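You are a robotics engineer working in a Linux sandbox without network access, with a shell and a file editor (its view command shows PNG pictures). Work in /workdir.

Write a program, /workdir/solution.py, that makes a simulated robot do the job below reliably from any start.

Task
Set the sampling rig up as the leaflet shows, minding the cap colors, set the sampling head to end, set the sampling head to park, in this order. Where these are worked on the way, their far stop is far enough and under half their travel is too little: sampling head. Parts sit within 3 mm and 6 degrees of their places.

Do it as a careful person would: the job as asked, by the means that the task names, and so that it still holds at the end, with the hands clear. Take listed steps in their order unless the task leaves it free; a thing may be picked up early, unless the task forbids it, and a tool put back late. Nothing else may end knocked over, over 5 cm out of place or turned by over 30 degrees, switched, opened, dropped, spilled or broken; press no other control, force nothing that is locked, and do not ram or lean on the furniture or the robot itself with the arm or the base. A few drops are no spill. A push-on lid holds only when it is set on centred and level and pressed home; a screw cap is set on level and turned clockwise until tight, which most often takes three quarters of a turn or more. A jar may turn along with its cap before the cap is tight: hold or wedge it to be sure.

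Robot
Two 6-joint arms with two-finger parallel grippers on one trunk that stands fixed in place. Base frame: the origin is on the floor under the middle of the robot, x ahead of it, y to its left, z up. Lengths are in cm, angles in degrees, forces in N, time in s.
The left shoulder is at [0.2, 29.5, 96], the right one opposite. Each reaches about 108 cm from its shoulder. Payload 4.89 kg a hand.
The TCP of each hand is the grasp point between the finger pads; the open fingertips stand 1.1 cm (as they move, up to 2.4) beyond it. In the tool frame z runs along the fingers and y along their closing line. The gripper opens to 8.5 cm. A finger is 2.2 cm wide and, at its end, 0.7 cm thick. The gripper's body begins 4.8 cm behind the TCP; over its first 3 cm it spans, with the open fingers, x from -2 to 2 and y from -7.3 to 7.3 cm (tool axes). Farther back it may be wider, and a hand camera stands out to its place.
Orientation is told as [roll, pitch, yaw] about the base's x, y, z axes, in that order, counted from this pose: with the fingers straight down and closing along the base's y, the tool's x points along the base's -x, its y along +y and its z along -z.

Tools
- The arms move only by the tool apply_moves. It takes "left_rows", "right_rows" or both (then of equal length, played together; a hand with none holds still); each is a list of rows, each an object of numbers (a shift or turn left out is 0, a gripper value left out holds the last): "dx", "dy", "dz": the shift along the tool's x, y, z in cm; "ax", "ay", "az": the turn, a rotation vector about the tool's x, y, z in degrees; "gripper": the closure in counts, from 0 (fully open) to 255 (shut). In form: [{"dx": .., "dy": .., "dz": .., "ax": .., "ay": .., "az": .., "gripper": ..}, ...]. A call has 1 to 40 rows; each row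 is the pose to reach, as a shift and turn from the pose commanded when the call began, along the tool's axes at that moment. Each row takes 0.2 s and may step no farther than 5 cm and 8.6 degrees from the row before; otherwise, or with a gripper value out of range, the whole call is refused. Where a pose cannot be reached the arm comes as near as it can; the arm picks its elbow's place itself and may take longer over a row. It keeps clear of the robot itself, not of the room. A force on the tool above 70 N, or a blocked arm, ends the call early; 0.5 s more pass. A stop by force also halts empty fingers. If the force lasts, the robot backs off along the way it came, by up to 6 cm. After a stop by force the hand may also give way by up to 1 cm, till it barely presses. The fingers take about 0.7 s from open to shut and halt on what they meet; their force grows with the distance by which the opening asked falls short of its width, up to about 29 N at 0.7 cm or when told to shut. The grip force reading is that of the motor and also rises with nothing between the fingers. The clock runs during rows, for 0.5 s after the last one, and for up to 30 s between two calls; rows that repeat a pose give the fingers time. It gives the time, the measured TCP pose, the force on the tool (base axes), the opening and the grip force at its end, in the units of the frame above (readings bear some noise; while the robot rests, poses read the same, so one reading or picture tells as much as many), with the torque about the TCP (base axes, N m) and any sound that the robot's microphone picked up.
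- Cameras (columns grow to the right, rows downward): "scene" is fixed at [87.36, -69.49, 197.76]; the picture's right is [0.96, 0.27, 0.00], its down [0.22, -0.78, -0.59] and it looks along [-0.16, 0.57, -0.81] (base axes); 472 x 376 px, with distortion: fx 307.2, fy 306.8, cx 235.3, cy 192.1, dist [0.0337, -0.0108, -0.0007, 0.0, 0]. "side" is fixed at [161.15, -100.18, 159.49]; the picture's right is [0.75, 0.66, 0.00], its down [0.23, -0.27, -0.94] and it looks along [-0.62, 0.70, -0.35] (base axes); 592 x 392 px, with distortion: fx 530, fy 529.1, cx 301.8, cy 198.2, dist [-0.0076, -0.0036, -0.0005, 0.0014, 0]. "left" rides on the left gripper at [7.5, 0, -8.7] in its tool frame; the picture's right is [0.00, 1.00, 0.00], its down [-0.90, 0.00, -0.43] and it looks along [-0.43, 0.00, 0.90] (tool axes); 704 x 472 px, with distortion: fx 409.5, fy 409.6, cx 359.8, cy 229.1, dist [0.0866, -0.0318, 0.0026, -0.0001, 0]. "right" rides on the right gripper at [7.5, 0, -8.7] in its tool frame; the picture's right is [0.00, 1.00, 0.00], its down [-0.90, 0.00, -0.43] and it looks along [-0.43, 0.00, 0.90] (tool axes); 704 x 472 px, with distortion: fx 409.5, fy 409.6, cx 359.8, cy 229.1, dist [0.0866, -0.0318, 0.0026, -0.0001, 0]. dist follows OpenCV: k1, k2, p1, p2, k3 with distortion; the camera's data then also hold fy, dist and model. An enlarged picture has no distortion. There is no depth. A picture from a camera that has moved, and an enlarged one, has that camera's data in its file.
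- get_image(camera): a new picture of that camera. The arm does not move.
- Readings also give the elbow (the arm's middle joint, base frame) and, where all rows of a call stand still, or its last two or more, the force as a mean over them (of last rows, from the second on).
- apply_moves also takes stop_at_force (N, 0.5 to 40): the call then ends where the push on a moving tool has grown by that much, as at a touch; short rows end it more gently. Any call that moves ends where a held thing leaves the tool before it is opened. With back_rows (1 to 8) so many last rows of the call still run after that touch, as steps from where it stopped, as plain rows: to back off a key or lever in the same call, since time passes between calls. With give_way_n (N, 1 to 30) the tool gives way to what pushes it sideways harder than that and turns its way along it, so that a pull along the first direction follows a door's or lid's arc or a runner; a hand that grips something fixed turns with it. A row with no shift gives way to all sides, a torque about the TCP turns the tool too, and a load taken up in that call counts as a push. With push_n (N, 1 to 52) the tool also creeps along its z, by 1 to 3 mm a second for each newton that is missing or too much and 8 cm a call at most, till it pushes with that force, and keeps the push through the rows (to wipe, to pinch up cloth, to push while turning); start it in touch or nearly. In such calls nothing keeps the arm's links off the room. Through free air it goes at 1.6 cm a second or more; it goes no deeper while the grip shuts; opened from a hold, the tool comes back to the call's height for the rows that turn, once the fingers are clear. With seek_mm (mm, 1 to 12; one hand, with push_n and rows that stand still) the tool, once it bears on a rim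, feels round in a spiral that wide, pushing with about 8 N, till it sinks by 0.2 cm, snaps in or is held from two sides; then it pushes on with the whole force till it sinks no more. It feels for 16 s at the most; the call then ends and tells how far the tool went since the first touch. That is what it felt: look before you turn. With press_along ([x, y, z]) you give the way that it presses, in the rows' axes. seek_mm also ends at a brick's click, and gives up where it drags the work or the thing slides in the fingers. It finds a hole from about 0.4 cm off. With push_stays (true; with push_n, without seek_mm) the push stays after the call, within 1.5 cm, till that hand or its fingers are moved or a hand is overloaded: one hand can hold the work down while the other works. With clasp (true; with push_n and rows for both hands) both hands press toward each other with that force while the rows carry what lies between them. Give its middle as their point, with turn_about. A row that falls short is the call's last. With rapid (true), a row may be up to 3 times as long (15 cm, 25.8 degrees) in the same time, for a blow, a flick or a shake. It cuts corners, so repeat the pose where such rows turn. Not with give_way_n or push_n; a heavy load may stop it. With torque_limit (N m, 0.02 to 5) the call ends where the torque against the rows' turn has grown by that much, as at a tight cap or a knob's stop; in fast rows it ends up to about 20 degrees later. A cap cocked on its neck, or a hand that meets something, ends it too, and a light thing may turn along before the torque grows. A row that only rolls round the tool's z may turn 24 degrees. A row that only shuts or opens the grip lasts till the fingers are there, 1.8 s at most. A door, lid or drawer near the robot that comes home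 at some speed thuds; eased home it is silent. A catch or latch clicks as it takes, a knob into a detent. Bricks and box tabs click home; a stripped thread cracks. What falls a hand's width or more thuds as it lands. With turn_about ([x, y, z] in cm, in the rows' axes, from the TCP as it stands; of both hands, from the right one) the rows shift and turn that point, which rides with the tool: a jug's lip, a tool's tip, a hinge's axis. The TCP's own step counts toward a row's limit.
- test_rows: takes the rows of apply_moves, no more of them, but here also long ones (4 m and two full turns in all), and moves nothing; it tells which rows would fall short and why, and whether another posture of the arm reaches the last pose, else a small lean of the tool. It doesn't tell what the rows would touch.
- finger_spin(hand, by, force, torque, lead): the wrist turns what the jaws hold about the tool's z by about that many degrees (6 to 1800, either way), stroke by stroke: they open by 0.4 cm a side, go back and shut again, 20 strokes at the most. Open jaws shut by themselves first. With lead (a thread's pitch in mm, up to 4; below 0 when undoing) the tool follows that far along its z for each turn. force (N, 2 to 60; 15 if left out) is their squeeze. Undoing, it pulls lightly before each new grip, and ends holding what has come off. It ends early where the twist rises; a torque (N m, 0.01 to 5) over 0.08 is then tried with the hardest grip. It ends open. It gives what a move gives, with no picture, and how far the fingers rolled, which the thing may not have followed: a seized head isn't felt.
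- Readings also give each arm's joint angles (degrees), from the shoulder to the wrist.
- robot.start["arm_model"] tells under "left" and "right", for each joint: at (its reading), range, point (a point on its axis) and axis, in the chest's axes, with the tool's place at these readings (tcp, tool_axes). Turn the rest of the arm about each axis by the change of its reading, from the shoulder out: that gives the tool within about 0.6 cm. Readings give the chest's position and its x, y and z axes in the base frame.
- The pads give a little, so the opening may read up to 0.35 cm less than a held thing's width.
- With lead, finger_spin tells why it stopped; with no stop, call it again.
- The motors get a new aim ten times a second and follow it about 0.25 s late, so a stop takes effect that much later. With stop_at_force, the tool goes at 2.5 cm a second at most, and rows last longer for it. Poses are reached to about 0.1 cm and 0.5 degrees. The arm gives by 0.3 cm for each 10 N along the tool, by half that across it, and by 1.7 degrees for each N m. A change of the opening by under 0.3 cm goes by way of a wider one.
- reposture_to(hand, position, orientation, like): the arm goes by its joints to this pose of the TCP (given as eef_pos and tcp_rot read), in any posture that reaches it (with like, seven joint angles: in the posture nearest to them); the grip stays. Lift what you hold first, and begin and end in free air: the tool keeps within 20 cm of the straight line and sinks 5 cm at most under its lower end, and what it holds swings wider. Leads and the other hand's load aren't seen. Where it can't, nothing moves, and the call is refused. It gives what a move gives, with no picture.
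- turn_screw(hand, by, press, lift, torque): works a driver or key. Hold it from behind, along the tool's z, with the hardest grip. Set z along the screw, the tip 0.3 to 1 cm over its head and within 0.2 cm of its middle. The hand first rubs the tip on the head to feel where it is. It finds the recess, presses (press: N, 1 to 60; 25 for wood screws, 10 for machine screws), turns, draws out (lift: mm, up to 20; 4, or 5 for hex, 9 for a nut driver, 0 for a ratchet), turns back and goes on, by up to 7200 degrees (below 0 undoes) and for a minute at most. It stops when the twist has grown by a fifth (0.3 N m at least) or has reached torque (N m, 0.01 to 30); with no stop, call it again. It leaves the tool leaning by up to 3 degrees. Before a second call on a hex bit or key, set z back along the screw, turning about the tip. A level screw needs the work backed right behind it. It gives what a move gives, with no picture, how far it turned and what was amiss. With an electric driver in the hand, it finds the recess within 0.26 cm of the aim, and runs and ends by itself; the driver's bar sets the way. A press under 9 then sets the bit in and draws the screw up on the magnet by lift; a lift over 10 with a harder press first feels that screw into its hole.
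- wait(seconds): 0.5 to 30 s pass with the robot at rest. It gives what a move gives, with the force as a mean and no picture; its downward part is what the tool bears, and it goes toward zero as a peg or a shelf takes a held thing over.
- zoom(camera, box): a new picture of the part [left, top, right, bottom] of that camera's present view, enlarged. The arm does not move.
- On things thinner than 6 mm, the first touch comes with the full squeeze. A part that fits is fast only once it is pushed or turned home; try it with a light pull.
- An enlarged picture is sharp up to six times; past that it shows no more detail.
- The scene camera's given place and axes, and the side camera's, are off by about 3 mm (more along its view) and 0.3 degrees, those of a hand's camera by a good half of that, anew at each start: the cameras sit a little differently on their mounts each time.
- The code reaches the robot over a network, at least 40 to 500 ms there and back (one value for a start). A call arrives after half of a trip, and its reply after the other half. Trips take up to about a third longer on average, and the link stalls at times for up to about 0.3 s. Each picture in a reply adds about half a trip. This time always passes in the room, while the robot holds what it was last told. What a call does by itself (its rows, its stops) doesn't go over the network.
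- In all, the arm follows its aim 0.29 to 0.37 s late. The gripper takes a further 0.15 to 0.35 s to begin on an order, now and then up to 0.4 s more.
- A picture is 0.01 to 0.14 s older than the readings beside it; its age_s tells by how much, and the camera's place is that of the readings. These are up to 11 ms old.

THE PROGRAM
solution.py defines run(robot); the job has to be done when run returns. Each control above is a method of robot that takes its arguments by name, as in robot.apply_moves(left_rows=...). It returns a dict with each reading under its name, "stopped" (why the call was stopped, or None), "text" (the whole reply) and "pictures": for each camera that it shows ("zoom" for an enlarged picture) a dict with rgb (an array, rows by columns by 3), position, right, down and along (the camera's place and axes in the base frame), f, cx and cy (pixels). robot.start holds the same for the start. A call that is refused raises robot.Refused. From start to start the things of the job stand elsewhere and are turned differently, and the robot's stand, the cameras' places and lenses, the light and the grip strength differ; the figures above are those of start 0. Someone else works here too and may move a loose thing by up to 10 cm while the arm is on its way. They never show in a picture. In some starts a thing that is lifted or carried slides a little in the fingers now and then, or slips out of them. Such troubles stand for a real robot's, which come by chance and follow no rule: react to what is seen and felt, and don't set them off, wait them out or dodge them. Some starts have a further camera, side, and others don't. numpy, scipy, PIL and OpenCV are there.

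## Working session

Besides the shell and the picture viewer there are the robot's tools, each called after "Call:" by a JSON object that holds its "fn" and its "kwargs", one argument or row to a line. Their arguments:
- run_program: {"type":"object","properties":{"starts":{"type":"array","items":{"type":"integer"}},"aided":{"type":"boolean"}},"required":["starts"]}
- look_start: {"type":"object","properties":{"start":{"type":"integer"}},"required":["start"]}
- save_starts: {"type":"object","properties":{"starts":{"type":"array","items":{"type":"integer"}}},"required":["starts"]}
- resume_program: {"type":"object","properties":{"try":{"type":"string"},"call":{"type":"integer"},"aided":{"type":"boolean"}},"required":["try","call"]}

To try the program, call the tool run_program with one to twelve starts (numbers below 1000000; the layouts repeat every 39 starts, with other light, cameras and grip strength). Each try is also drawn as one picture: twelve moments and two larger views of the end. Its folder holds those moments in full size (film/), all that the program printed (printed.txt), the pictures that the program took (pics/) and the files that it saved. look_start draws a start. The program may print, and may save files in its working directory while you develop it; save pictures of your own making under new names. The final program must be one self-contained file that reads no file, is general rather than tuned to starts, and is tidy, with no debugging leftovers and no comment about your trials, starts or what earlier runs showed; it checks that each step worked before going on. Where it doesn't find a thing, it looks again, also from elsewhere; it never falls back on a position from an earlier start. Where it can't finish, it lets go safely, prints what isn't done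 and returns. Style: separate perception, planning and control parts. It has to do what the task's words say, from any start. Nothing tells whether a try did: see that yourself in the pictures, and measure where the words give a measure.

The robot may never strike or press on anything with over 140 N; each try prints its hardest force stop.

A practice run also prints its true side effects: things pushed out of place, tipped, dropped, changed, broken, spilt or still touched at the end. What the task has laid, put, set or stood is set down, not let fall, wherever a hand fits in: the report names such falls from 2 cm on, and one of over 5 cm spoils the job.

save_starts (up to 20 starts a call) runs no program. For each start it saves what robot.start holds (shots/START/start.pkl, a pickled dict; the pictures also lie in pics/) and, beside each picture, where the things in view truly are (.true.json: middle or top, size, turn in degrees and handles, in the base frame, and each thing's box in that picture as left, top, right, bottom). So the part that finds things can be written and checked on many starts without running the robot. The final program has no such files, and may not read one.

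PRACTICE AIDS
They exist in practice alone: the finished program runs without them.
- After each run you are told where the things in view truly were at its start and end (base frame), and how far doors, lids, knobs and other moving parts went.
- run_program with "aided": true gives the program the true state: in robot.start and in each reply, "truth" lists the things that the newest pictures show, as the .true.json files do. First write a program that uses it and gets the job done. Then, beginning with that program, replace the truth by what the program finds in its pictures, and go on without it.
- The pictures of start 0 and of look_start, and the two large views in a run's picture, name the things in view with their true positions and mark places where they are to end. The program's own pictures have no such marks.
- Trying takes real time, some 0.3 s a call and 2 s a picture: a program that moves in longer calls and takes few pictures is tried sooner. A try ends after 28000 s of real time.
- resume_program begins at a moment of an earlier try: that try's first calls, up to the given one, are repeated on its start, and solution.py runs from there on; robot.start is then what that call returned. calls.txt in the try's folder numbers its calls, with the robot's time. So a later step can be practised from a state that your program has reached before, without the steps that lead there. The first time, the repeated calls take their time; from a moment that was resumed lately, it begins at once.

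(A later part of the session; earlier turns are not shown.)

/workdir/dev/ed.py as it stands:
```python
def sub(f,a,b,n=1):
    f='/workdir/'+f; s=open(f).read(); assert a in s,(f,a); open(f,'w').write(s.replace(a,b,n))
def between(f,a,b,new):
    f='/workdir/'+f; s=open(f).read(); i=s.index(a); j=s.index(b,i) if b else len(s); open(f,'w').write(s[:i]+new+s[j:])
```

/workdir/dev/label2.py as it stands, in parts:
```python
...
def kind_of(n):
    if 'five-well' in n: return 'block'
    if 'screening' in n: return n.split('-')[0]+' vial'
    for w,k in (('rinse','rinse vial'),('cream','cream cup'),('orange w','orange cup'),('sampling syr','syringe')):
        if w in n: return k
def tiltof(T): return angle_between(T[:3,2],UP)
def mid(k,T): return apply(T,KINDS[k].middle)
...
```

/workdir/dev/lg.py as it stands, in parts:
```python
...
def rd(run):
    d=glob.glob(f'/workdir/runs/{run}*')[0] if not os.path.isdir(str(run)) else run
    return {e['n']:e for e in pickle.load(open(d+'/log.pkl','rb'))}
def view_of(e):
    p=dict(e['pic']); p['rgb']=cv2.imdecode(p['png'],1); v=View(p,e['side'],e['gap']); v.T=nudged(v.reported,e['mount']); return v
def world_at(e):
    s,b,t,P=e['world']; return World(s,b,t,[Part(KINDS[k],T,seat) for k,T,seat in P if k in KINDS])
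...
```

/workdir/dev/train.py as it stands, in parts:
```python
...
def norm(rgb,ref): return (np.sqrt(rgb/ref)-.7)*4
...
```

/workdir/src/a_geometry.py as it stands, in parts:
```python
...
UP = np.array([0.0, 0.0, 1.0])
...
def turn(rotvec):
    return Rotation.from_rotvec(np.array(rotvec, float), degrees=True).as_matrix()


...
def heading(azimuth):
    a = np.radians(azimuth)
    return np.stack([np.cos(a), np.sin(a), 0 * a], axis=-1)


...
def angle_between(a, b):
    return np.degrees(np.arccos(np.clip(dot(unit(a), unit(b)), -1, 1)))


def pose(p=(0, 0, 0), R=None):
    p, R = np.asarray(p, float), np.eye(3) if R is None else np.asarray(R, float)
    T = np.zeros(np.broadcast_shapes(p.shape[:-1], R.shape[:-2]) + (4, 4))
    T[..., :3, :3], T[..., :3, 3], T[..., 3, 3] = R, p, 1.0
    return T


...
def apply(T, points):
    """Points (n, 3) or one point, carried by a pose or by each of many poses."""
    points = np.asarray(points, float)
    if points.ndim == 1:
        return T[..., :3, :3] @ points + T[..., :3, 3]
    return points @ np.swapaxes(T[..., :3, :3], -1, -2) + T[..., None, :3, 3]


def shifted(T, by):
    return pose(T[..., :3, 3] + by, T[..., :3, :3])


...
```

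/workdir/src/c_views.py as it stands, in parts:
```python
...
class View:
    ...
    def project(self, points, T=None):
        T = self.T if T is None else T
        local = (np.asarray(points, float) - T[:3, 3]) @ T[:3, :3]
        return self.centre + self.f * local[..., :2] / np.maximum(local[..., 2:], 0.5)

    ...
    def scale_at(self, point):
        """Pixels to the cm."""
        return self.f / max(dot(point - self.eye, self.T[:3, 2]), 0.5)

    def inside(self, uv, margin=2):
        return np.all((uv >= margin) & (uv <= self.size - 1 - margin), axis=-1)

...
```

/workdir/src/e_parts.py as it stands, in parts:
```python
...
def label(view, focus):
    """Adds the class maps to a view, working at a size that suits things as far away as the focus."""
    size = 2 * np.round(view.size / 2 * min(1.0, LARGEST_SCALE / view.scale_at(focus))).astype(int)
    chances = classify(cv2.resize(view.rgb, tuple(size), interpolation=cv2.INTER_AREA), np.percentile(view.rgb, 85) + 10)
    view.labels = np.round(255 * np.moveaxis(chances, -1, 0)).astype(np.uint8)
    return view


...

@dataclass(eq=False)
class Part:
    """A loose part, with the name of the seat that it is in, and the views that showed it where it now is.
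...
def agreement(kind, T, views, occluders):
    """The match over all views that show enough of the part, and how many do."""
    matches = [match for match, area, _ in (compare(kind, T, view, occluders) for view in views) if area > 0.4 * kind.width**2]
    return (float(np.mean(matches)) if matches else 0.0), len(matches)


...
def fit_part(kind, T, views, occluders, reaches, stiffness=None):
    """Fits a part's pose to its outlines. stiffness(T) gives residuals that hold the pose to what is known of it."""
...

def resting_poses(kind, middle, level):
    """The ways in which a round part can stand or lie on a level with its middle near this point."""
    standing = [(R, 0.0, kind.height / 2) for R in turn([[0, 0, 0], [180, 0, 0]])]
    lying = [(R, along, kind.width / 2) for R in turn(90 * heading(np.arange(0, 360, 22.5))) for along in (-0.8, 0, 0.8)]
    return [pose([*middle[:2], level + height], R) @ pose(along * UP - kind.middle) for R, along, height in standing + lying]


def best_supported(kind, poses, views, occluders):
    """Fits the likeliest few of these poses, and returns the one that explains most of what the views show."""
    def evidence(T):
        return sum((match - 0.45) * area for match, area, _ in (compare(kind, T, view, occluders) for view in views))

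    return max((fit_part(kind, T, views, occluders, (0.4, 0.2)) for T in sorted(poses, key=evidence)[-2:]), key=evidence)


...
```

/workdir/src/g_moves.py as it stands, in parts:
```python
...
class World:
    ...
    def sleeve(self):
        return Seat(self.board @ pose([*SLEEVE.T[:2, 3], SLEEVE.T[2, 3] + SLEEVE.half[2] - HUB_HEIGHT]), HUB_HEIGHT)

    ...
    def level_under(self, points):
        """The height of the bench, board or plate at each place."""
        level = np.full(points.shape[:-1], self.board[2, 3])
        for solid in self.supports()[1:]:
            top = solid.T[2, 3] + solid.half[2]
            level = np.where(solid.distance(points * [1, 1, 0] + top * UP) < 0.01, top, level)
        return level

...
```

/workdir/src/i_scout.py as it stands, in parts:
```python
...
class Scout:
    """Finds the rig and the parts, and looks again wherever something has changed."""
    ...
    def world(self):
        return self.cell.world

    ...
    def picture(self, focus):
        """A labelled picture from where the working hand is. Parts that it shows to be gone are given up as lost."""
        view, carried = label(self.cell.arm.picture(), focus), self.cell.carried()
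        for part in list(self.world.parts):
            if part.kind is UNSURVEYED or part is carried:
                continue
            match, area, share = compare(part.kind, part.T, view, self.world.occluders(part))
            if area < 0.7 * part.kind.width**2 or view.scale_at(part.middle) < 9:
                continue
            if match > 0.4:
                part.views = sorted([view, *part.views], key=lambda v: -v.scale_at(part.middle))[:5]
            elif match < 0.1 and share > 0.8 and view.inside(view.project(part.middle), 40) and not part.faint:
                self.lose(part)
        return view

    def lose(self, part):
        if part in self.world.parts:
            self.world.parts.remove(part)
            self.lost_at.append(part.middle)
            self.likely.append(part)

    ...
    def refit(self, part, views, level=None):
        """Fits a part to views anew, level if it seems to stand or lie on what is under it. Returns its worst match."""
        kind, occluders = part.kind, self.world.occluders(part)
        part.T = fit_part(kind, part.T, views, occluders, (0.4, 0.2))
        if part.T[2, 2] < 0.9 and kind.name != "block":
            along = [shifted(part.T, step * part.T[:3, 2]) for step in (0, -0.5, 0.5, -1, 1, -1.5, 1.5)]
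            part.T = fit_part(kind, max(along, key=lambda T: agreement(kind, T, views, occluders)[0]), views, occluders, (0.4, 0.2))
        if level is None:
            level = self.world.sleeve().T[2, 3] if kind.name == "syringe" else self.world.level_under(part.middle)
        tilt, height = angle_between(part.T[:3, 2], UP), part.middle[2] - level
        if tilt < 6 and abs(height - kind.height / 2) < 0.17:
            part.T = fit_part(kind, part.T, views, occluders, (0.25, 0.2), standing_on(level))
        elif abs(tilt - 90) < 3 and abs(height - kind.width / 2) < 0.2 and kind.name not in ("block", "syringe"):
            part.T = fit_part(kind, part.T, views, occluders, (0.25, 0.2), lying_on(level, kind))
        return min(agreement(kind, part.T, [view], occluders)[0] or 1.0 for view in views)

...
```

```bash
cd /workdir; cat dev/label2.py; cat dev/q5.py | head -50
```

```text
"""Labels the pictures of spy logs."""
from lg import *
import label as LB
from label import render,scene_solids,items_of,IGN
R0={int(f.split('start')[1].split('.')[0])%39:f[:-6] for f in glob.glob('/workdir/data/*.parts')}
def kind_of(n):
    if 'five-well' in n: return 'block'
    if 'screening' in n: return n.split('-')[0]+' vial'
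    for w,k in (('rinse','rinse vial'),('cream','cream cup'),('orange w','orange cup'),('sampling syr','syringe')):
        if w in n: return k
def tiltof(T): return angle_between(T[:3,2],UP)
def mid(k,T): return apply(T,KINDS[k].middle)
def true_state(e,static,d,stage,later=()):
    """poses of the parts (calibrated frame), unknown spheres, travel"""
    parts,unk,travel=[],[],None
    w=[(k,T) for k,T,_ in e['world'][3]]
    for t in e['truth']:
        if t['name']=='sampling head': travel=t['now']
        k=kind_of(t['name'])
        if not k: continue
        c=np.array(t['centre'])+d; T=None
        if e['load'] and e['load'][0]==k:
            N=e['tool']@e['load'][1]
            if np.linalg.norm(mid(k,N)-c)<3:
                if np.linalg.norm(mid(k,N)-c)<.2 and abs(tiltof(N)-t['tilt'])<1.6: parts.append((k,shifted(N,.4*(c-mid(k,N))),True))
                else: unk.append((c,np.linalg.norm(t['size'])/2+.2))
                continue
        near=lambda L,tol:[T for kk,T in L if kk==k and np.linalg.norm(mid(k,T)-c)<tol and abs(tiltof(T)-t['tilt'])<2.5]
        if near(static,.2) and (k!='block' or abs(wrap(2*(azimuth_of(near(static,.2)[0][:3,1])-t['yaw'])))<4): T=near(static,.2)[0]
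        elif t['tilt']<=1:
            yaw=t['yaw']-90
            if k=='block' and abs(wrap(2*(yaw-azimuth_of(stage[:3,0]))))<2.2: yaw=azimuth_of(stage[:3,0])
            T=pose(c-KINDS[k].middle,turn(yaw*UP)); own=near(w+list(later),.13)
            if own and k!='block': T=shifted(T,.5*(mid(k,own[0])-c))
        elif k!='block' and near(w+list(later),.2): T=near(w+list(later),.2)[0]
        if T is None: unk.append((c,np.linalg.norm(t['size'])/2+.2))
        else: parts.append((k,T,False))
    return parts,unk,travel
def frames(run):
    L=rd(run); i=int(run.split('start')[1])%39; E=[e for e in L.values() if 'pic' in e and e['world'] and e['truth'] and e['tag'] not in('calibrate','read_leaflet')]
    if not E: return
    cal=pickle.load(open(R0[i]+'.cal','rb')); e0=cal['stage'][:3,3]-cal['true_stage'][:3,3]
    stage=E[-1]['world'][0]; d=stage[:3,3]-cal['true_stage'][:3,3]
    static=[(k,shifted(T,d-e0)) for k,T in pickle.load(open(R0[i]+'.parts','rb'))]; board=shifted(cal['true_board'],d)
    for j,e in enumerate(E):
        later=[(k,T) for f in E[j+1:j+4] for k,T,_ in f['world'][3]]
        parts,unk,travel=true_state(e,static,d,stage,later)
        yield e,parts,unk,stage,board,(e['world'][2] if travel is None else travel),d
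def labelled(e,parts,unk,stage,board,travel):
    v=view_of(e)
    items=items_of([p[:2] for p in parts])+[(box('plug',(13.3,14.5),(-13.7,-10.9),(0,.65)).carried(board),CLASSES.index('plug'))]+[(s,0) for s in scene_solids(stage,board,travel)]
    return v,render(v,items,unk)
if __name__=='__main__':
    ims=[]; seen_states={}
    for run in sys.argv[1:]:
        for f in glob.glob(f'/workdir/data/set/{run}_*'): os.remove(f)
        count=0; eyes=[]
        for e,parts,unk,stage,board,travel,d in frames(run):
            state=tuple(np.round([mid(k,T) for k,T,_ in sorted(parts,key=lambda p:p[0])]).ravel()); eye=e['tool']
            if any(s==state and np.linalg.norm(T-eye)<2 for s,T in eyes): continue
            eyes.append((state,eye))
            v,lab=labelled(e,parts,unk,stage,board,travel)
            if ((lab>0)&(lab<IGN)).sum()<1500 and e['n']%3: continue
            held=[v.scale_at(mid(k,T)) for k,T,h in parts if h]
            seen=[v.scale_at(mid(k,T)) for k,T,h in parts if v.inside(v.project(mid(k,T))) and (mid(k,T)-v.eye)@v.T[:3,2]>5]
            LB.save(f"{run}_{'h' if held else 'n'}{e['n']}",v,lab,held[0] if held else np.median(seen) if seen else v.f/30); count+=1
        print(run,count,flush=True)
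"""grasps of lying parts: depth of the pad corner under the true axis, outcome"""
from label2 import *
for d in sorted(glob.glob(f'/workdir/runs/{sys.argv[1]}_*')):
    if not os.path.exists(d+'/log.pkl'): continue
    L=rd(d); N=open(d+'/notes.txt').read().split('\n')
    for i,l in enumerate(N):
        if '] confirm' in l and 'True' in l and int(l.split('/')[-1] if '/' in l else 0)>60:
            n=int(l[1:].split()[0]); name=l.split('confirm ')[1].split(' True')[0]; k=KINDS[name]
            m=next((m for m in range(n+1,n+5) if L[m].get('rows')==2 and 'push_n' not in L[m]['opts']),None)
            if m is None: continue
            r=L[m-1]['reply']; s=L[m]['side']; T=pose(r[s+'_eef_pos'],Rotation.from_euler('xyz',r[s+'_tcp_rot'],degrees=True).as_matrix()@TOOL_DOWN)
            P=min((p for p in world_at(L[n]).parts if p.kind is k),key=lambda p:np.linalg.norm(p.middle-T[:3,3]))
            t=min((t for t in L[n]['truth'] if kind_of(t['name'])==name),key=lambda t:np.linalg.norm(t['centre']-P.middle))
            C=apply(T,[[x,0,fingertip(k.width)] for x in (-1.1,1.1)]); c=C[C[:,2].argmin()]
            print(d[-3:],n,name,'tool tilt %.0f'%angle_between(T[:3,2],-UP),'part',t['tilt'],'depth %.2f'%(t['centre'][2]-c[2]),'at %.1f'%(dot(c-t['centre'],P.T[:3,2])+k.height/2),'gap',L[m]['reply'][s+'_finger_gap'])
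```

```bash
cd /workdir; sed -n '80,170p' dev/train.py; ls data/set | wc -l; ls data/*.pkl; cat dev/lg.py
```

```text
            if i: g=pad(d2s(mm(h,w.T))); g+=sk.pop()
    return D
def norm(rgb,ref): return (np.sqrt(rgb/ref)-.7)*4
def ref_of(rgb): return float(np.percentile(rgb[::4,::4],85))+10
def load_set(files):
    mem=np.lib.format.open_memmap('/workdir/data/mem.npy','w+','u1',(len(files),474,704,4)); meta=[]; rng=np.random.default_rng(0)
    for i,f in enumerate(files):
        im=cv2.imread(f,cv2.IMREAD_UNCHANGED); h,w=min(im.shape[0],474),min(im.shape[1],704); mem[i,:h,:w]=im[:h,:w]; mem[i,h:,:,3]=255; mem[i,:,w:,3]=255
        lab=mem[i,:,:,3]; pts={}
        for c in np.unique(lab):
            if 0<c<255:
                p=np.argwhere(lab==c)
                if len(p)>25: pts[int(c)]=p[rng.integers(len(p),size=24)][:,::-1].astype('i2')
        meta.append((float(f[:-4].split('_')[-1]),ref_of(im[...,:3]),pts))
    mem.flush(); return mem,meta
S=128
WEIGHT=np.array([0,1,1,1,1,1.8,3,1.5,2,1.5,.8,.5,2.2,1.3,1.8,1,1.1,.2,.2])
def crop(mem,meta,by,rng,hard):
    u=rng.random()
    if u<.12: i=rng.integers(len(meta)); c=rng.random(2)*[704,472]
    elif u>.88:
        i=by['held'][rng.integers(len(by['held']))]; c=np.array([358,rng.uniform(200,400)])+rng.normal(0,22,2)
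    elif u<.27 and hard: i,c=hard[rng.integers(len(hard))]; c=c+rng.normal(0,10,2)
    else:
        k=rng.choice(NC,p=by['p']); i=by[k][rng.integers(len(by[k]))]; c=meta[i][2][k][rng.integers(24)]+rng.normal(0,14,2)
    sc,ref,_=meta[i]; s=np.exp(rng.normal(0,.22)); s=np.clip(s,9/sc,29/sc); s=min(s,1.5)
    a=rng.random()*2*np.pi; A=np.array([[np.cos(a),-np.sin(a)],[np.sin(a),np.cos(a)]])@np.diag([1 if rng.random()<.5 else -1,np.exp(rng.normal(0,.05))])/s
    r=int(S*.75/s)+3; c=np.clip(c,[30,30],[674,442]); x0,y0=max(int(c[0])-r,0),max(int(c[1])-r,0); src=np.array(mem[i,y0:int(c[1])+r,x0:int(c[0])+r])
    M=np.c_[A,c-[x0,y0]-A@[S/2,S/2]]; rgb=np.ascontiguousarray(src[...,:3])
    if s<.8: rgb=cv2.GaussianBlur(rgb,(0,0),.4/s)
    x=cv2.warpAffine(rgb,M,(S,S),flags=cv2.INTER_LINEAR|cv2.WARP_INVERSE_MAP,borderMode=cv2.BORDER_REPLICATE).astype(F)
    y=cv2.warpAffine(np.ascontiguousarray(src[...,3]),M,(S,S),flags=cv2.INTER_NEAREST|cv2.WARP_INVERSE_MAP,borderValue=255)
    u=rng.random()
    if u<.25: x=cv2.GaussianBlur(x,(0,0),rng.uniform(.4,1.1))
    elif u<.55: x+=(x-cv2.GaussianBlur(x,(0,0),.8))*F(rng.uniform(0,1.5))
    sat=np.exp(rng.normal(0,.13)); g=np.exp(rng.normal(0,.055,3)+rng.normal(0,.035)*np.array([1,0,-1]))*np.exp(rng.normal(0,.17))
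    x=cv2.transform(x,(np.diag(g)@(sat*np.eye(3)+(1-sat)/3)/ref).astype(F))
    if rng.random()<.6: n=np.empty_like(x); cv2.randn(n,(0,0,0),(rng.uniform(0,.02),)*3); x+=n
    x=cv2.pow(np.clip(x,1e-3,255/ref*rng.uniform(1,1.2),out=x),.5*np.exp(rng.normal(0,.1)))
    return (x-F(.7))*F(4),y,(i,M,x0,y0)
def grad(P,mem,meta,by,rng,B,hard):
    X,Y,I=zip(*[crop(mem,meta,by,rng,hard) for _ in range(B)]); X=np.array(X); Y=np.array(Y)
    z,T=forward(P,X); h=S//2
    z-=z.max(0); np.exp(z,out=z); z/=z.sum(0)
    Yp=np.full((B,h+2,h+2,4),255,'u1'); Yp[:,1:-1,1:-1]=s2d(Y[...,None]); Yp=Yp.reshape(-1,4)
    ok=np.flatnonzero(Yp.view('u4')[:,0]&0x80808080==0); L=Yp[ok].astype(np.intp); N=z.shape[1]
    fg=L.any(1); w=np.zeros(N,F); w[ok]=1/(B*h*h)
    zf=z.reshape(-1); idx=L*N+ok[:,None]; p=zf[idx]; nll=-np.log(p+1e-6).mean(1); loss=nll.sum()/(B*h*h)
    bad=np.zeros(N,F); bad[ok]=(nll>1.5)&~fg; bad=bad.reshape(B,h+2,h+2)
    for b in range(B):
        m=cv2.erode(bad[b],np.ones((3,3),'u1'))
        if m.sum()>3:
            q=np.argwhere(m>0); q=q[rng.integers(len(q))][::-1]*2-2; i,M,x0,y0=I[b]; hard.append((i,M@[*q,1]+[x0,y0])); del hard[:-400]
    for j in range(4): zf[idx[:,j]]-=.25
    z*=w
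    return backward(P,T,z),loss
def ortho(g):
    x=g/(np.linalg.norm(g)+1e-9); t=x.shape[0]>x.shape[1]
    if t: x=x.T
    for _ in range(5): a=x@x.T; x=3.4445*x+(-4.775*a+2.0315*a@a)@x
    return x.T if t else x
def worker(rank,P,mem,meta,by,buf,bar,steps,lr0,out):
    rng=np.random.default_rng(rank+int(time.time())); sizes=np.cumsum([0]+[p.size for p in P]); sh=np.frombuffer(buf,F).reshape(2,2,-1)
    m=[np.zeros_like(p) for p in P]; v=[np.zeros_like(p) for p in P]; t0=time.time(); acc=[]; hard=[]
    for t in range(1,steps+1):
        tot=0
        for _ in range(3):
            D,loss=grad(P,mem,meta,by,rng,2,hard); tot=tot+np.concatenate([d.ravel() for d in D]); acc.append(loss)
        sh[t%2,rank]=tot/3; bar.wait(); g=(sh[t%2,0]+sh[t%2,1])/2; n=np.linalg.norm(g); g*=min(1,1.5/n)
        lr=lr0*min(t/100,1,(1-t/steps)/.7+.01)
        for i,p in enumerate(P):
            d=g[sizes[i]:sizes[i+1]].reshape(p.shape); m[i]=.93*m[i]+.07*d
            if i%2==0 and 0<i<len(P)-2:
                u=(.93*m[i]+.07*d).reshape(-1,p.shape[-1]); p*=1-lr*.03; p-=F(lr*.2*max(u.shape)**.5)*ortho(u).reshape(p.shape)
            else: v[i]=.99*v[i]+.01*d*d; p-=F(lr)*m[i]/(1-.93**t)/(np.sqrt(v[i]/(1-.99**t))+1e-8)
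        if rank==0 and (t%500==0 or t==50 or t==steps):
            print(t,round(time.time()-t0),round(float(np.mean(acc)),4),flush=True); acc=[]; pickle.dump(P,open(out,'wb'))
if __name__=='__main__':
    steps,lr,out=int(sys.argv[1]),float(sys.argv[2]),sys.argv[3]
    P=pickle.load(open(sys.argv[4],'rb')) if len(sys.argv)>4 else init(np.random.default_rng(0)); print(sum(p.size for p in P),'weights')
    files=sorted(glob.glob('/workdir/data/set/*.png')); held=[f for f in files if '_h' in f]; rest=[f for f in files if '_h' not in f]
    share=np.array([.3 if '/012_' in f or '/016_' in f else 4. if os.path.basename(f)[:3]>'016' and os.path.basename(f)[:3].isdigit() else 1. for f in rest]); keep=np.argsort(np.random.default_rng().random(len(rest))**(1/share))[::-1][:2300-len(held)]
    files=held+[rest[k] for k in keep]; mem,meta=load_set(files)
    by={k:[i for i,m in enumerate(meta) if k in m[2]] for k in range(NC)}; p=WEIGHT*[len(by[k])>0 for k in range(NC)]; by['p']=p/p.sum(); by['held']=list(range(len(held)))
    buf=mp.RawArray('f',4*sum(p.size for p in P)); bar=mp.Barrier(2)
    ps=[mp.Process(target=worker,args=(r,P,mem,meta,by,buf,bar,steps,lr,out)) for r in range(2)]
    [p.start() for p in ps]; [p.join() for p in ps]
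5146
data/net0.pkl
data/net1.pkl
data/net2.pkl
data/net3.pkl
data/net4.pkl
data/net5.pkl
import sys,os,glob,pickle; sys.path[:0]=['/workdir/src','/workdir/dev']
os.environ['OPENBLAS_NUM_THREADS']='1'
from g_moves import *
np.set_printoptions(precision=2,suppress=True,linewidth=200)
def rd(run):
    d=glob.glob(f'/workdir/runs/{run}*')[0] if not os.path.isdir(str(run)) else run
    return {e['n']:e for e in pickle.load(open(d+'/log.pkl','rb'))}
def view_of(e):
    p=dict(e['pic']); p['rgb']=cv2.imdecode(p['png'],1); v=View(p,e['side'],e['gap']); v.T=nudged(v.reported,e['mount']); return v
def world_at(e):
    s,b,t,P=e['world']; return World(s,b,t,[Part(KINDS[k],T,seat) for k,T,seat in P if k in KINDS])
PAL=np.array([(0,0,0),(255,0,0),(255,255,0),(0,255,0),(0,80,255),(255,255,255),(0,255,255),(90,0,140),(170,120,255),(255,230,170),(255,120,0),(255,0,255),(150,150,150),(0,120,120),(120,255,120),(255,150,150),(120,120,0),(255,255,120),(120,60,0)],np.uint8)
def draw(v,solids,img=None,col=(0,255,0)):
    img=v.rgb.copy() if img is None else img
    for s in solids:
        c=s.corners()
        if ((c-v.eye)@v.T[:3,2]).min()<1: continue
        h=cv2.convexHull(np.round(v.project(c)*8).astype(np.int32)); cv2.polylines(img,[h],True,col,1,cv2.LINE_AA,3)
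    return img
def lab(v,focus):
    label(v,focus); return cv2.resize(PAL[v.labels.argmax(0)],tuple(v.size),interpolation=cv2.INTER_NEAREST)
def sheet(imgs,cols,name='v/a.png',scale=1.):
    h,w=imgs[0].shape[:2]; imgs=[cv2.resize(i,(int(w*scale),int(h*scale)),interpolation=cv2.INTER_AREA) for i in imgs]
    imgs+=[0*imgs[0]]*(-len(imgs)%cols)
    cv2.imwrite('/workdir/'+name,np.vstack([np.hstack(imgs[k:k+cols]) for k in range(0,len(imgs),cols)])[...,::-1])
def tag(img,t):
    img=np.ascontiguousarray(img); cv2.putText(img,str(t),(5,24),0,0.8,(255,255,0),2); return img
if __name__=='__main__':
    L=rd(sys.argv[1]); mode=sys.argv[2]; ns=[]
    for a in sys.argv[3:]:
        ns+=list(range(int(a.split('-')[0]),int(a.split('-')[-1])+1))
    ns=[n for n in ns if n in L]
    if mode=='m':
        for n in ns:
            e=L[n]; s=e['side']
            if 'reply' in e:
                r=e['reply']; print(n,e['tag'],s[0],e['rows'],e['opts'],r['t'],r[s+'_eef_pos'],r[s+'_tcp_rot'],'F',r[s+'_wrist_force'],r[s+'_wrist_torque'],'g',r[s+'_finger_gap'],r[s+'_grasp_force'],(r['stopped'] or '')[:60],{k:v for k,v in r.items() if 'mean' in k} or '')
            else: print(n,'pic',e['tag'])
    elif mode=='t':
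        for n in ns: print(n,L[n].get('reply',{}).get('text'))
    else:
        out=[]
        for n in ns:
            e=L[n]
            if 'pic' not in e: continue
            v=view_of(e); w=world_at(e)
            if e['load']:
                p=Part(KINDS[e['load'][0]],e['tool']@e['load'][1]); w.parts=[p]
            out.append(tag(draw(v,w.loose()) if 'o' in mode else v.rgb.copy(),n))
            if 'l' in mode:
                d=v.T[:3,2]; focus=v.eye+d*(v.eye[2]-93)/max(-d[2],.3) if not e['load'] else p.middle
                out.append(lab(v,focus))
        sheet(out,2 if len(out)<=4 else 4 if 'l' in mode else 3,scale=1 if len(out)<=4 else .55 if 'l' in mode else .66)
```

```bash
cd /workdir; ls data/set | grep -c _h; nohup python3 dev/train.py 8000 0.002 data/net6.pkl data/net5.pkl > /tmp/train6.txt 2>&1 &
cd /workdir/dev; python3 - <<'E'
from ed import *
sub('src/i_scout.py','''        if part.T[2, 2] < 0.9 and kind.name != "block":
            along = [shifted(part.T, step * part.T[:3, 2]) for step in (0, -0.5, 0.5, -1, 1, -1.5, 1.5)]
            part.T = fit_part(kind, max(along, key=lambda T: agreement(kind, T, views, occluders)[0]), views, occluders, (0.4, 0.2))
        if level is None:
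            level = self.world.sleeve().T[2, 3] if kind.name == "syringe" else self.world.level_under(part.middle)
''','''        if level is None:
            level = self.world.sleeve().T[2, 3] if kind.name == "syringe" else self.world.level_under(part.middle)
        if part.T[2, 2] < 0.9 and kind.name != "block":
            poses = [shifted(part.T, step * part.T[:3, 2]) for step in (0, -0.5, 0.5, -1, 1, -1.5, 1.5)]
            poses += resting_poses(kind, part.middle, level) if kind.name != "syringe" else []
            part.T = best_supported(kind, poses, views, occluders)
''')
E
grep -n "orange\|cream" /workdir/runs/018_start80/notes.txt | head -40 | cut -c1-200
```

```text
354
44:[200 552s] next_move orange cup [orange cup] right tilts 46/30 to None cost 12.4 open 3.9
45:[202 559s] confirm orange cup True err [0.01 0.02 0.09] tilt 155.9/91
49:[210 580s] next_move orange cup [orange cup] right tilts 33/45 to None cost 12.5 open 5.2
50:[212 586s] confirm orange cup True err [-0.12  0.04  0.37] tilt 147.4/90
54:[222 611s] next_move orange cup [orange cup] right tilts 42/45 to None cost 12.9 open 5.2
55:[224 619s] confirm orange cup True err [0.06 0.07 0.12] tilt 153.1/90
59:[234 645s] next_move cream cup [cream cup] right tilts 0/0 to wash ring cost 0.1 open 5.2
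60:[236 651s] confirm cream cup True err [0.05 0.12 0.05] tilt 0.0/0
65:[252 698s] next_move orange cup [orange cup] right tilts 42/46 to None cost 13.3 open 5.2
66:[254 706s] confirm orange cup True err [-0.   -0.01  0.18] tilt 153.3/90
70:[264 734s] next_move orange cup [orange cup] right tilts 53/18 to None cost 13.2 open 5.2
71:[267 746s] confirm orange cup True err [ 0.02  0.03 -0.07] tilt 145.6/90
76:[282 784s] lose orange cup [ 57.75 -50.91  92.64] err [-0.95  0.19 -0.16] tilt 48.5/0
77:[282 784s] study orange cup False err [-0.95  0.19 -0.16] tilt 48.5/0
79:[292 809s] next_move orange cup [orange cup] right tilts 0/0 to waste ring cost 0.1 open 5.2
80:[294 820s] confirm orange cup True err [-0.05  0.05  0.05] tilt 0.0/0
85:[310 860s] inspect cream cup wash ring err [ 0.07 -0.01  0.05] tilt 0.0/0; orange cup waste ring err [ 0.06 -0.01  0.05] tilt 0.0/0
```

```bash
cd /workdir/dev; cat > q6.py <<'E'
"""refit of parts that do not stand: tilt and place against the truth, before and after"""
from label2 import *
from i_scout import *
import time,types
for d in sorted(sum((glob.glob(f'/workdir/runs/{a}*') for a in sys.argv[1:]),[])):
    if not os.path.exists(d+'/log.pkl'): continue
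    L=rd(d); E=[e for e in L.values() if 'pic' in e]
    for j,e in enumerate(E):
        if e['tag']!='confirm' or E[j-1]['tag']!='study' or E[j-2]['tag']!='study': continue
        w=world_at(e); P=min(w.parts,key=lambda p:np.linalg.norm(p.middle-apply(e['tool'],[0,0,7.])))
        if P.T[2,2]>.9 or P.kind.name=='block': continue
        ts=[t for t in e['truth'] if kind_of(t['name'])==P.kind.name]
        if not ts: continue
        t=min(ts,key=lambda t:np.linalg.norm(t['centre']-P.middle)); T0=P.T
        V=[label(view_of(x),P.middle) for x in E[j-2:j]]
        s=Scout(types.SimpleNamespace(world=w)); t0=time.process_time(); m=s.refit(P,V)
        print(d[-3:],e['n'],P.kind.name,'true',t['tilt'],'was %.0f now %.0f'%(tiltof(T0),tiltof(P.T)),'err %.2f -> %.2f'%(np.linalg.norm(mid(P.kind.name,T0)-t['centre']),np.linalg.norm(P.middle-t['centre'])),'match %.2f %.2fs'%(m,time.process_time()-t0))
E
python3 q6.py 018_ 019_
```

```text
100 83 white vial true 90 was 84 now 87 err 0.98 -> 0.72 match 0.66 1.20s
t80 202 orange cup true 91 was 160 now 90 err 0.15 -> 0.15 match 0.91 1.17s
t80 212 orange cup true 90 was 146 now 90 err 0.57 -> 0.10 match 0.76 1.14s
t80 224 orange cup true 90 was 153 now 90 err 0.12 -> 0.05 match 0.70 1.10s
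t80 254 orange cup true 90 was 156 now 90 err 0.10 -> 0.08 match 0.83 0.80s
t80 267 orange cup true 90 was 154 now 90 err 0.10 -> 0.06 match 0.72 0.69s
t80 316 rinse vial true 90 was 90 now 90 err 0.13 -> 0.14 match 0.90 1.07s
t85 82 red vial true 90 was 90 now 90 err 0.25 -> 0.14 match 0.91 1.32s
t85 100 red vial true 90 was 90 now 90 err 0.16 -> 0.20 match 0.56 1.38s
t85 120 blue vial true 62 was 60 now 61 err 0.09 -> 0.07 match 0.90 1.28s
t85 246 rinse vial true 0 was 55 now 55 err 2.28 -> 2.29 match 0.58 1.37s
t85 257 rinse vial true 11 was 55 now 54 err 2.18 -> 2.19 match 0.66 1.34s
t86 105 blue vial true 90 was 86 now 86 err 0.18 -> 0.18 match 0.81 1.24s
102 243 rinse vial true 90 was 90 now 90 err 0.03 -> 0.03 match 0.90 1.34s
103 82 white vial true 90 was 90 now 90 err 0.29 -> 0.29 match 0.83 1.34s
104 84 blue vial true 90 was 90 now 90 err 0.05 -> 0.05 match 0.86 1.26s
104 110 yellow vial true 59 was 59 now 59 err 0.05 -> 0.05 match 0.93 1.34s
104 129 red vial true 49 was 48 now 48 err 0.21 -> 0.21 match 0.78 1.31s
104 257 rinse vial true 90 was 90 now 90 err 0.05 -> 0.05 match 0.86 1.04s
t95 82 blue vial true 90 was 90 now 90 err 0.14 -> 0.14 match 0.87 1.49s
t98 160 white vial true 91 was 92 now 92 err 0.14 -> 0.14 match 0.63 1.21s
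t98 256 white vial true 90 was 90 now 90 err 0.12 -> 0.12 match 0.87 1.14s
t98 267 white vial true 90 was 90 now 90 err 0.15 -> 0.15 match 0.90 1.31s
t98 303 white vial true 90 was 90 now 90 err 0.12 -> 0.12 match 0.86 0.94s
t99 152 white vial true 90 was 85 now 85 err 0.11 -> 0.11 match 0.81 0.86s
```

```bash
cd /workdir; python3 dev/lg.py 018_start85 ol 241-246; grep -n "rinse" runs/018_start85/notes.txt | head -20 | cut -c1-200
```

```text
65:[243 691s] next_move rinse vial [rinse vial] left tilts 31/30 to pocket 1 cost 0.7 open 4.8
66:[246 706s] confirm rinse vial True err [ 1.97 -0.55  0.97] tilt 54.2/0
70:[255 730s] next_move rinse vial [rinse vial] left tilts 40/15 to pocket 1 cost 0.8 open 4.8
71:[257 737s] confirm rinse vial True err [1.83 0.53 1.06] tilt 54.6/11
81:[287 824s] next_move rinse vial [rinse vial] right tilts 45/45 to pocket 2 cost 1.7 open 4.8
82:[290 838s] confirm rinse vial True err [0.04 0.05 0.05] tilt 0.0/0
89:[313 905s] inspect rinse vial pocket 1 err [ 0.04 -0.    0.05] tilt 0.0/0; rinse vial pocket 2 err [ 0.04 -0.    0.05] tilt 0.0/0
109:[384 1121s] inspect rinse vial pocket 1 err [ 0.04 -0.    0.05] tilt 0.0/0; rinse vial pocket 2 err [ 0.04 -0.    0.05] tilt 0.0/0
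```

View /workdir/v/a.png

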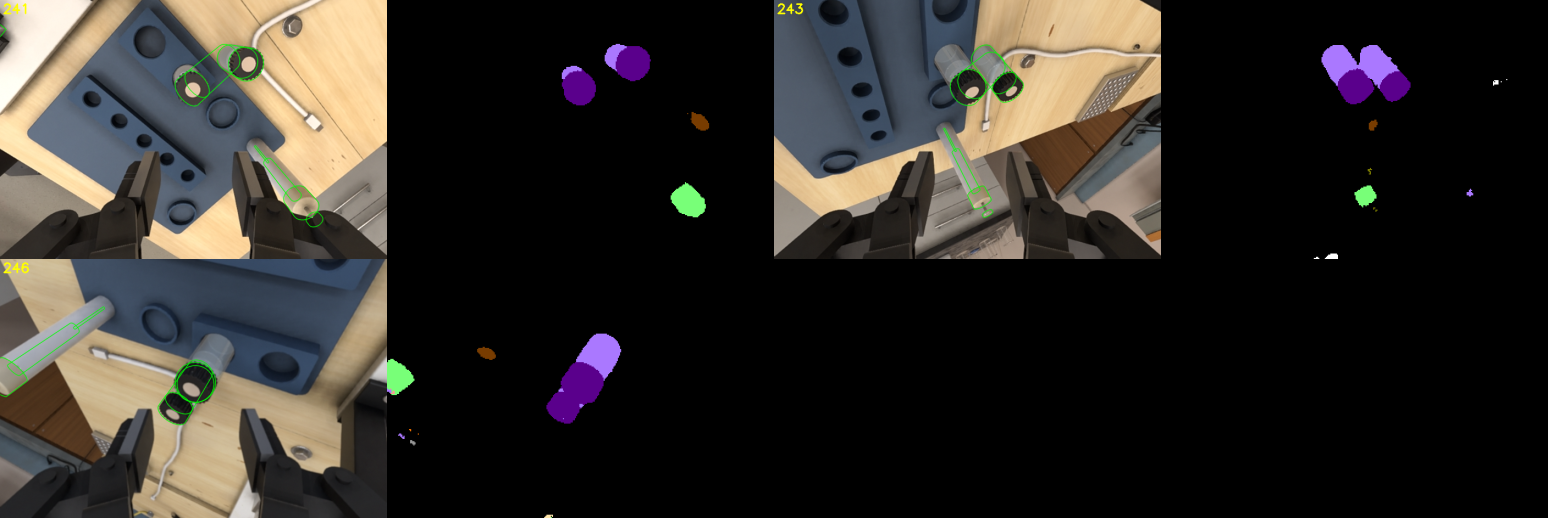

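```bash
cd /workdir/dev; python3 - <<'E'
from ed import *
between('src/e_parts.py','def resting_poses(','def best_supported(','''def resting_poses(kind, T, level):
    """The ways in which a round part can stand or lie on a level, with its middle or its cap over where T has it."""
    standing = [(R, kind.height / 2) for R in turn([[0, 0, 0], [180, 0, 0]])]
    lying = [(R, kind.width / 2) for R in turn(90 * heading(np.arange(0, 360, 22.5)))]
    return [pose([*(apply(T, anchor) - R @ anchor)[:2], level + height - R[2] @ kind.middle], R)
            for R, height in standing + lying for anchor in (kind.middle, kind.sections[0].T[:3, 3])]


''')
sub('src/i_scout.py','resting_poses(kind, part.middle, level)','resting_poses(kind, part.T, level)')
sub('src/i_scout.py','''            if match > 0.4:
                part.views = sorted([view, *part.views], key=lambda v: -v.scale_at(part.middle))[:5]
            elif match < 0.1 and share > 0.8 and view.inside(view.project(part.middle), 40) and not part.faint:
                self.lose(part)
''','''            if match > 0.4:
                part.views = sorted([view, *part.views], key=lambda v: -v.scale_at(part.middle))[:5]
            elif match < 0.1 and share > 0.8 and shows_well(view, part.middle) and not part.faint:
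                self.lose(part)
''')
sub('src/e_parts.py','''@dataclass(eq=False)
class Part:''','''def shows_well(view, point):
    """Whether a place is seen near enough, from high enough and not at the picture's edge."""
    return view.scale_at(point) > 11.5 and angle_between(view.eye - point, UP) < 65 and view.inside(view.project(point), 40)


@dataclass(eq=False)
class Part:''')
E
python3 q6.py 018_ 019_; cat /tmp/train6.txt
```

```text
100 83 white vial true 90 was 84 now 86 err 0.98 -> 0.62 match 0.67 1.06s
t80 202 orange cup true 91 was 160 now 90 err 0.15 -> 0.15 match 0.91 0.88s
t80 212 orange cup true 90 was 146 now 90 err 0.57 -> 0.10 match 0.76 0.90s
t80 224 orange cup true 90 was 153 now 90 err 0.12 -> 0.05 match 0.70 0.68s
t80 254 orange cup true 90 was 156 now 94 err 0.10 -> 0.04 match 0.79 0.67s
t80 267 orange cup true 90 was 154 now 90 err 0.10 -> 0.06 match 0.72 0.85s
t80 316 rinse vial true 90 was 90 now 90 err 0.13 -> 0.14 match 0.90 0.60s
t85 82 red vial true 90 was 90 now 90 err 0.25 -> 0.14 match 0.91 0.86s
t85 100 red vial true 90 was 90 now 90 err 0.16 -> 0.20 match 0.56 1.17s
t85 120 blue vial true 62 was 60 now 61 err 0.09 -> 0.07 match 0.90 0.99s
t85 246 rinse vial true 0 was 55 now 0 err 2.28 -> 0.05 match 0.85 1.13s
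t85 257 rinse vial true 11 was 55 now 11 err 2.18 -> 0.13 match 0.88 1.03s
t86 105 blue vial true 90 was 86 now 86 err 0.18 -> 0.18 match 0.81 0.90s
102 243 rinse vial true 90 was 90 now 90 err 0.03 -> 0.03 match 0.90 1.00s
103 82 white vial true 90 was 90 now 90 err 0.29 -> 0.29 match 0.83 0.94s
104 84 blue vial true 90 was 90 now 90 err 0.05 -> 0.05 match 0.86 0.73s
104 110 yellow vial true 59 was 59 now 59 err 0.05 -> 0.05 match 0.93 0.68s
104 129 red vial true 49 was 48 now 48 err 0.21 -> 0.21 match 0.78 0.82s
104 257 rinse vial true 90 was 90 now 90 err 0.05 -> 0.05 match 0.86 1.13s
t95 82 blue vial true 90 was 90 now 90 err 0.14 -> 0.14 match 0.87 1.16s
t98 160 white vial true 91 was 92 now 92 err 0.14 -> 0.14 match 0.63 0.92s
t98 256 white vial true 90 was 90 now 90 err 0.12 -> 0.12 match 0.87 1.09s
t98 267 white vial true 90 was 90 now 90 err 0.15 -> 0.15 match 0.90 1.40s
t98 303 white vial true 90 was 90 now 90 err 0.12 -> 0.12 match 0.86 1.14s
t99 152 white vial true 90 was 85 now 85 err 0.11 -> 0.11 match 0.81 1.07s
84179 weights
50 14 0.1675
```

```bash
cd /workdir; cat dev/p5.py; grep -n "white\|PRINT\|release" runs/019_start98/notes.txt | sed -n '1,50p' | cut -c1-170
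```

```text
"""planner on a logged world: RUN N KIND SEAT"""
from lg import *
import time
def setup(run,n):
    L=rd(run); e=[e for k,e in L.items() if k<=n and 'pic' in e][-1]
    st=pickle.load(open(f"/workdir/shots/{int(run.split('start')[1])%39}/start.pkl",'rb')); K={s:Kinematics(st,s) for s in OTHER}
    return world_at(e),K,e
if __name__=='__main__':
    w,K,e=setup(sys.argv[1],int(sys.argv[2])); pl=Planner(K,w)
    for p in w.parts:
        if p.kind.name==sys.argv[3] and not p.seat:
            print('part',apply(inverse(w.board),p.middle),'axis',w.board[:3,:3].T@p.T[:3,2],'level',w.level_under(p.middle)-w.board[2,3])
            picks=pl.docks(p.kind,p.T,lift_for(p),[p])
            for s,d in picks.items(): print(s,np.isfinite(d.cost).sum(),d.cost.min(), [round(float(d.cost[d.best(g)]),1) for g in range(len(d.cost)) if np.isfinite(d.cost[g].min())])
            t=time.time(); m=pl.next_move(p,w.seat(sys.argv[4])); print(m and (m.part.kind.name,m.side,m.seat.name,m.cost),time.time()-t)
3:[53 141s] search 6 views, missing ['syringe', 'white vial']
10:[95 275s] release block
12:[104 304s] lose white vial [ 79.17 -34.87  92.15] err [0.07 0.13 0.05] tilt 90.7/91
13:[104 304s] study white vial False err [0.07 0.13 0.05] tilt 90.7/91
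25:[149 436s] release block
27:[158 464s] next_move white vial [white vial] right tilts 16/15 to None cost 15.7 open 3.5
28:[160 476s] confirm white vial True err [0.02 0.04 0.16] tilt 92.0/91
30:[164 487s] put_down raised the white vial does not go in
31:[164 487s] PRINT Trying again: the white vial does not go in.
32:[171 513s] release None
40:[191 584s] release well 1
47:[210 638s] release well 2
54:[229 691s] release well 4
61:[248 746s] release well 5
62:[252 756s] next_move white vial [white vial] left tilts 45/45 to well 3 cost 7.3 open 3.5
63:[256 774s] confirm white vial True err [-0.07  0.07  0.04] tilt 90.0/90
66:[261 788s] PRINT Trying again: the fingers shut to 0.0 cm instead of 1.5 cm.
67:[265 797s] next_move white vial [white vial] left tilts 45/45 to well 3 cost 11.8 open 2.2
68:[267 803s] confirm white vial True err [0.02 0.03 0.14] tilt 90.0/90
71:[272 817s] PRINT Trying again: the fingers shut to 0.0 cm instead of 1.5 cm.
72:[276 826s] next_move white vial [cream cup] right tilts 0/0 to None cost 21.4 open 5.2
77:[295 882s] release None
78:[299 891s] next_move white vial [white vial] left tilts 45/45 to None cost 15.1 open 2.2
79:[303 912s] confirm white vial True err [0.05 0.09 0.04] tilt 90.0/90
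83:[315 944s] release None
84:[319 954s] next_move white vial [white vial] left tilts 0/0 to well 3 cost 0.5 open 3.5
85:[321 962s] confirm white vial True err [0.08 0.02 0.15] tilt 0.0/0
89:[333 996s] release well 3
90:[337 1004s] inspect blue vial well 1 err [0.06 0.01 0.15] tilt 0.0/0; red vial well 2 err [-0.04  0.01  0.15] tilt 0.0/0; white vial well 3 err [0.05 0.01 0.15] tilt 0
97:[356 1054s] release wash ring
103:[376 1124s] release waste ring
112:[401 1204s] release pocket 1
120:[426 1279s] release pocket 2
127:[453 1370s] release hole
137:[496 1505s] inspect blue vial well 1 err [0.06 0.01 0.15] tilt 0.0/0; red vial well 2 err [-0.04  0.01  0.15] tilt 0.0/0; white vial well 3 err [0.05 0.01 0.15] tilt 
141:[508 1532s] PRINT Done: the rig is set up, and its head has been at END and is back at PARK.
142:[509 1537s] PRINT 509 calls 163 pictures 216 s cpu 1782 s real
```

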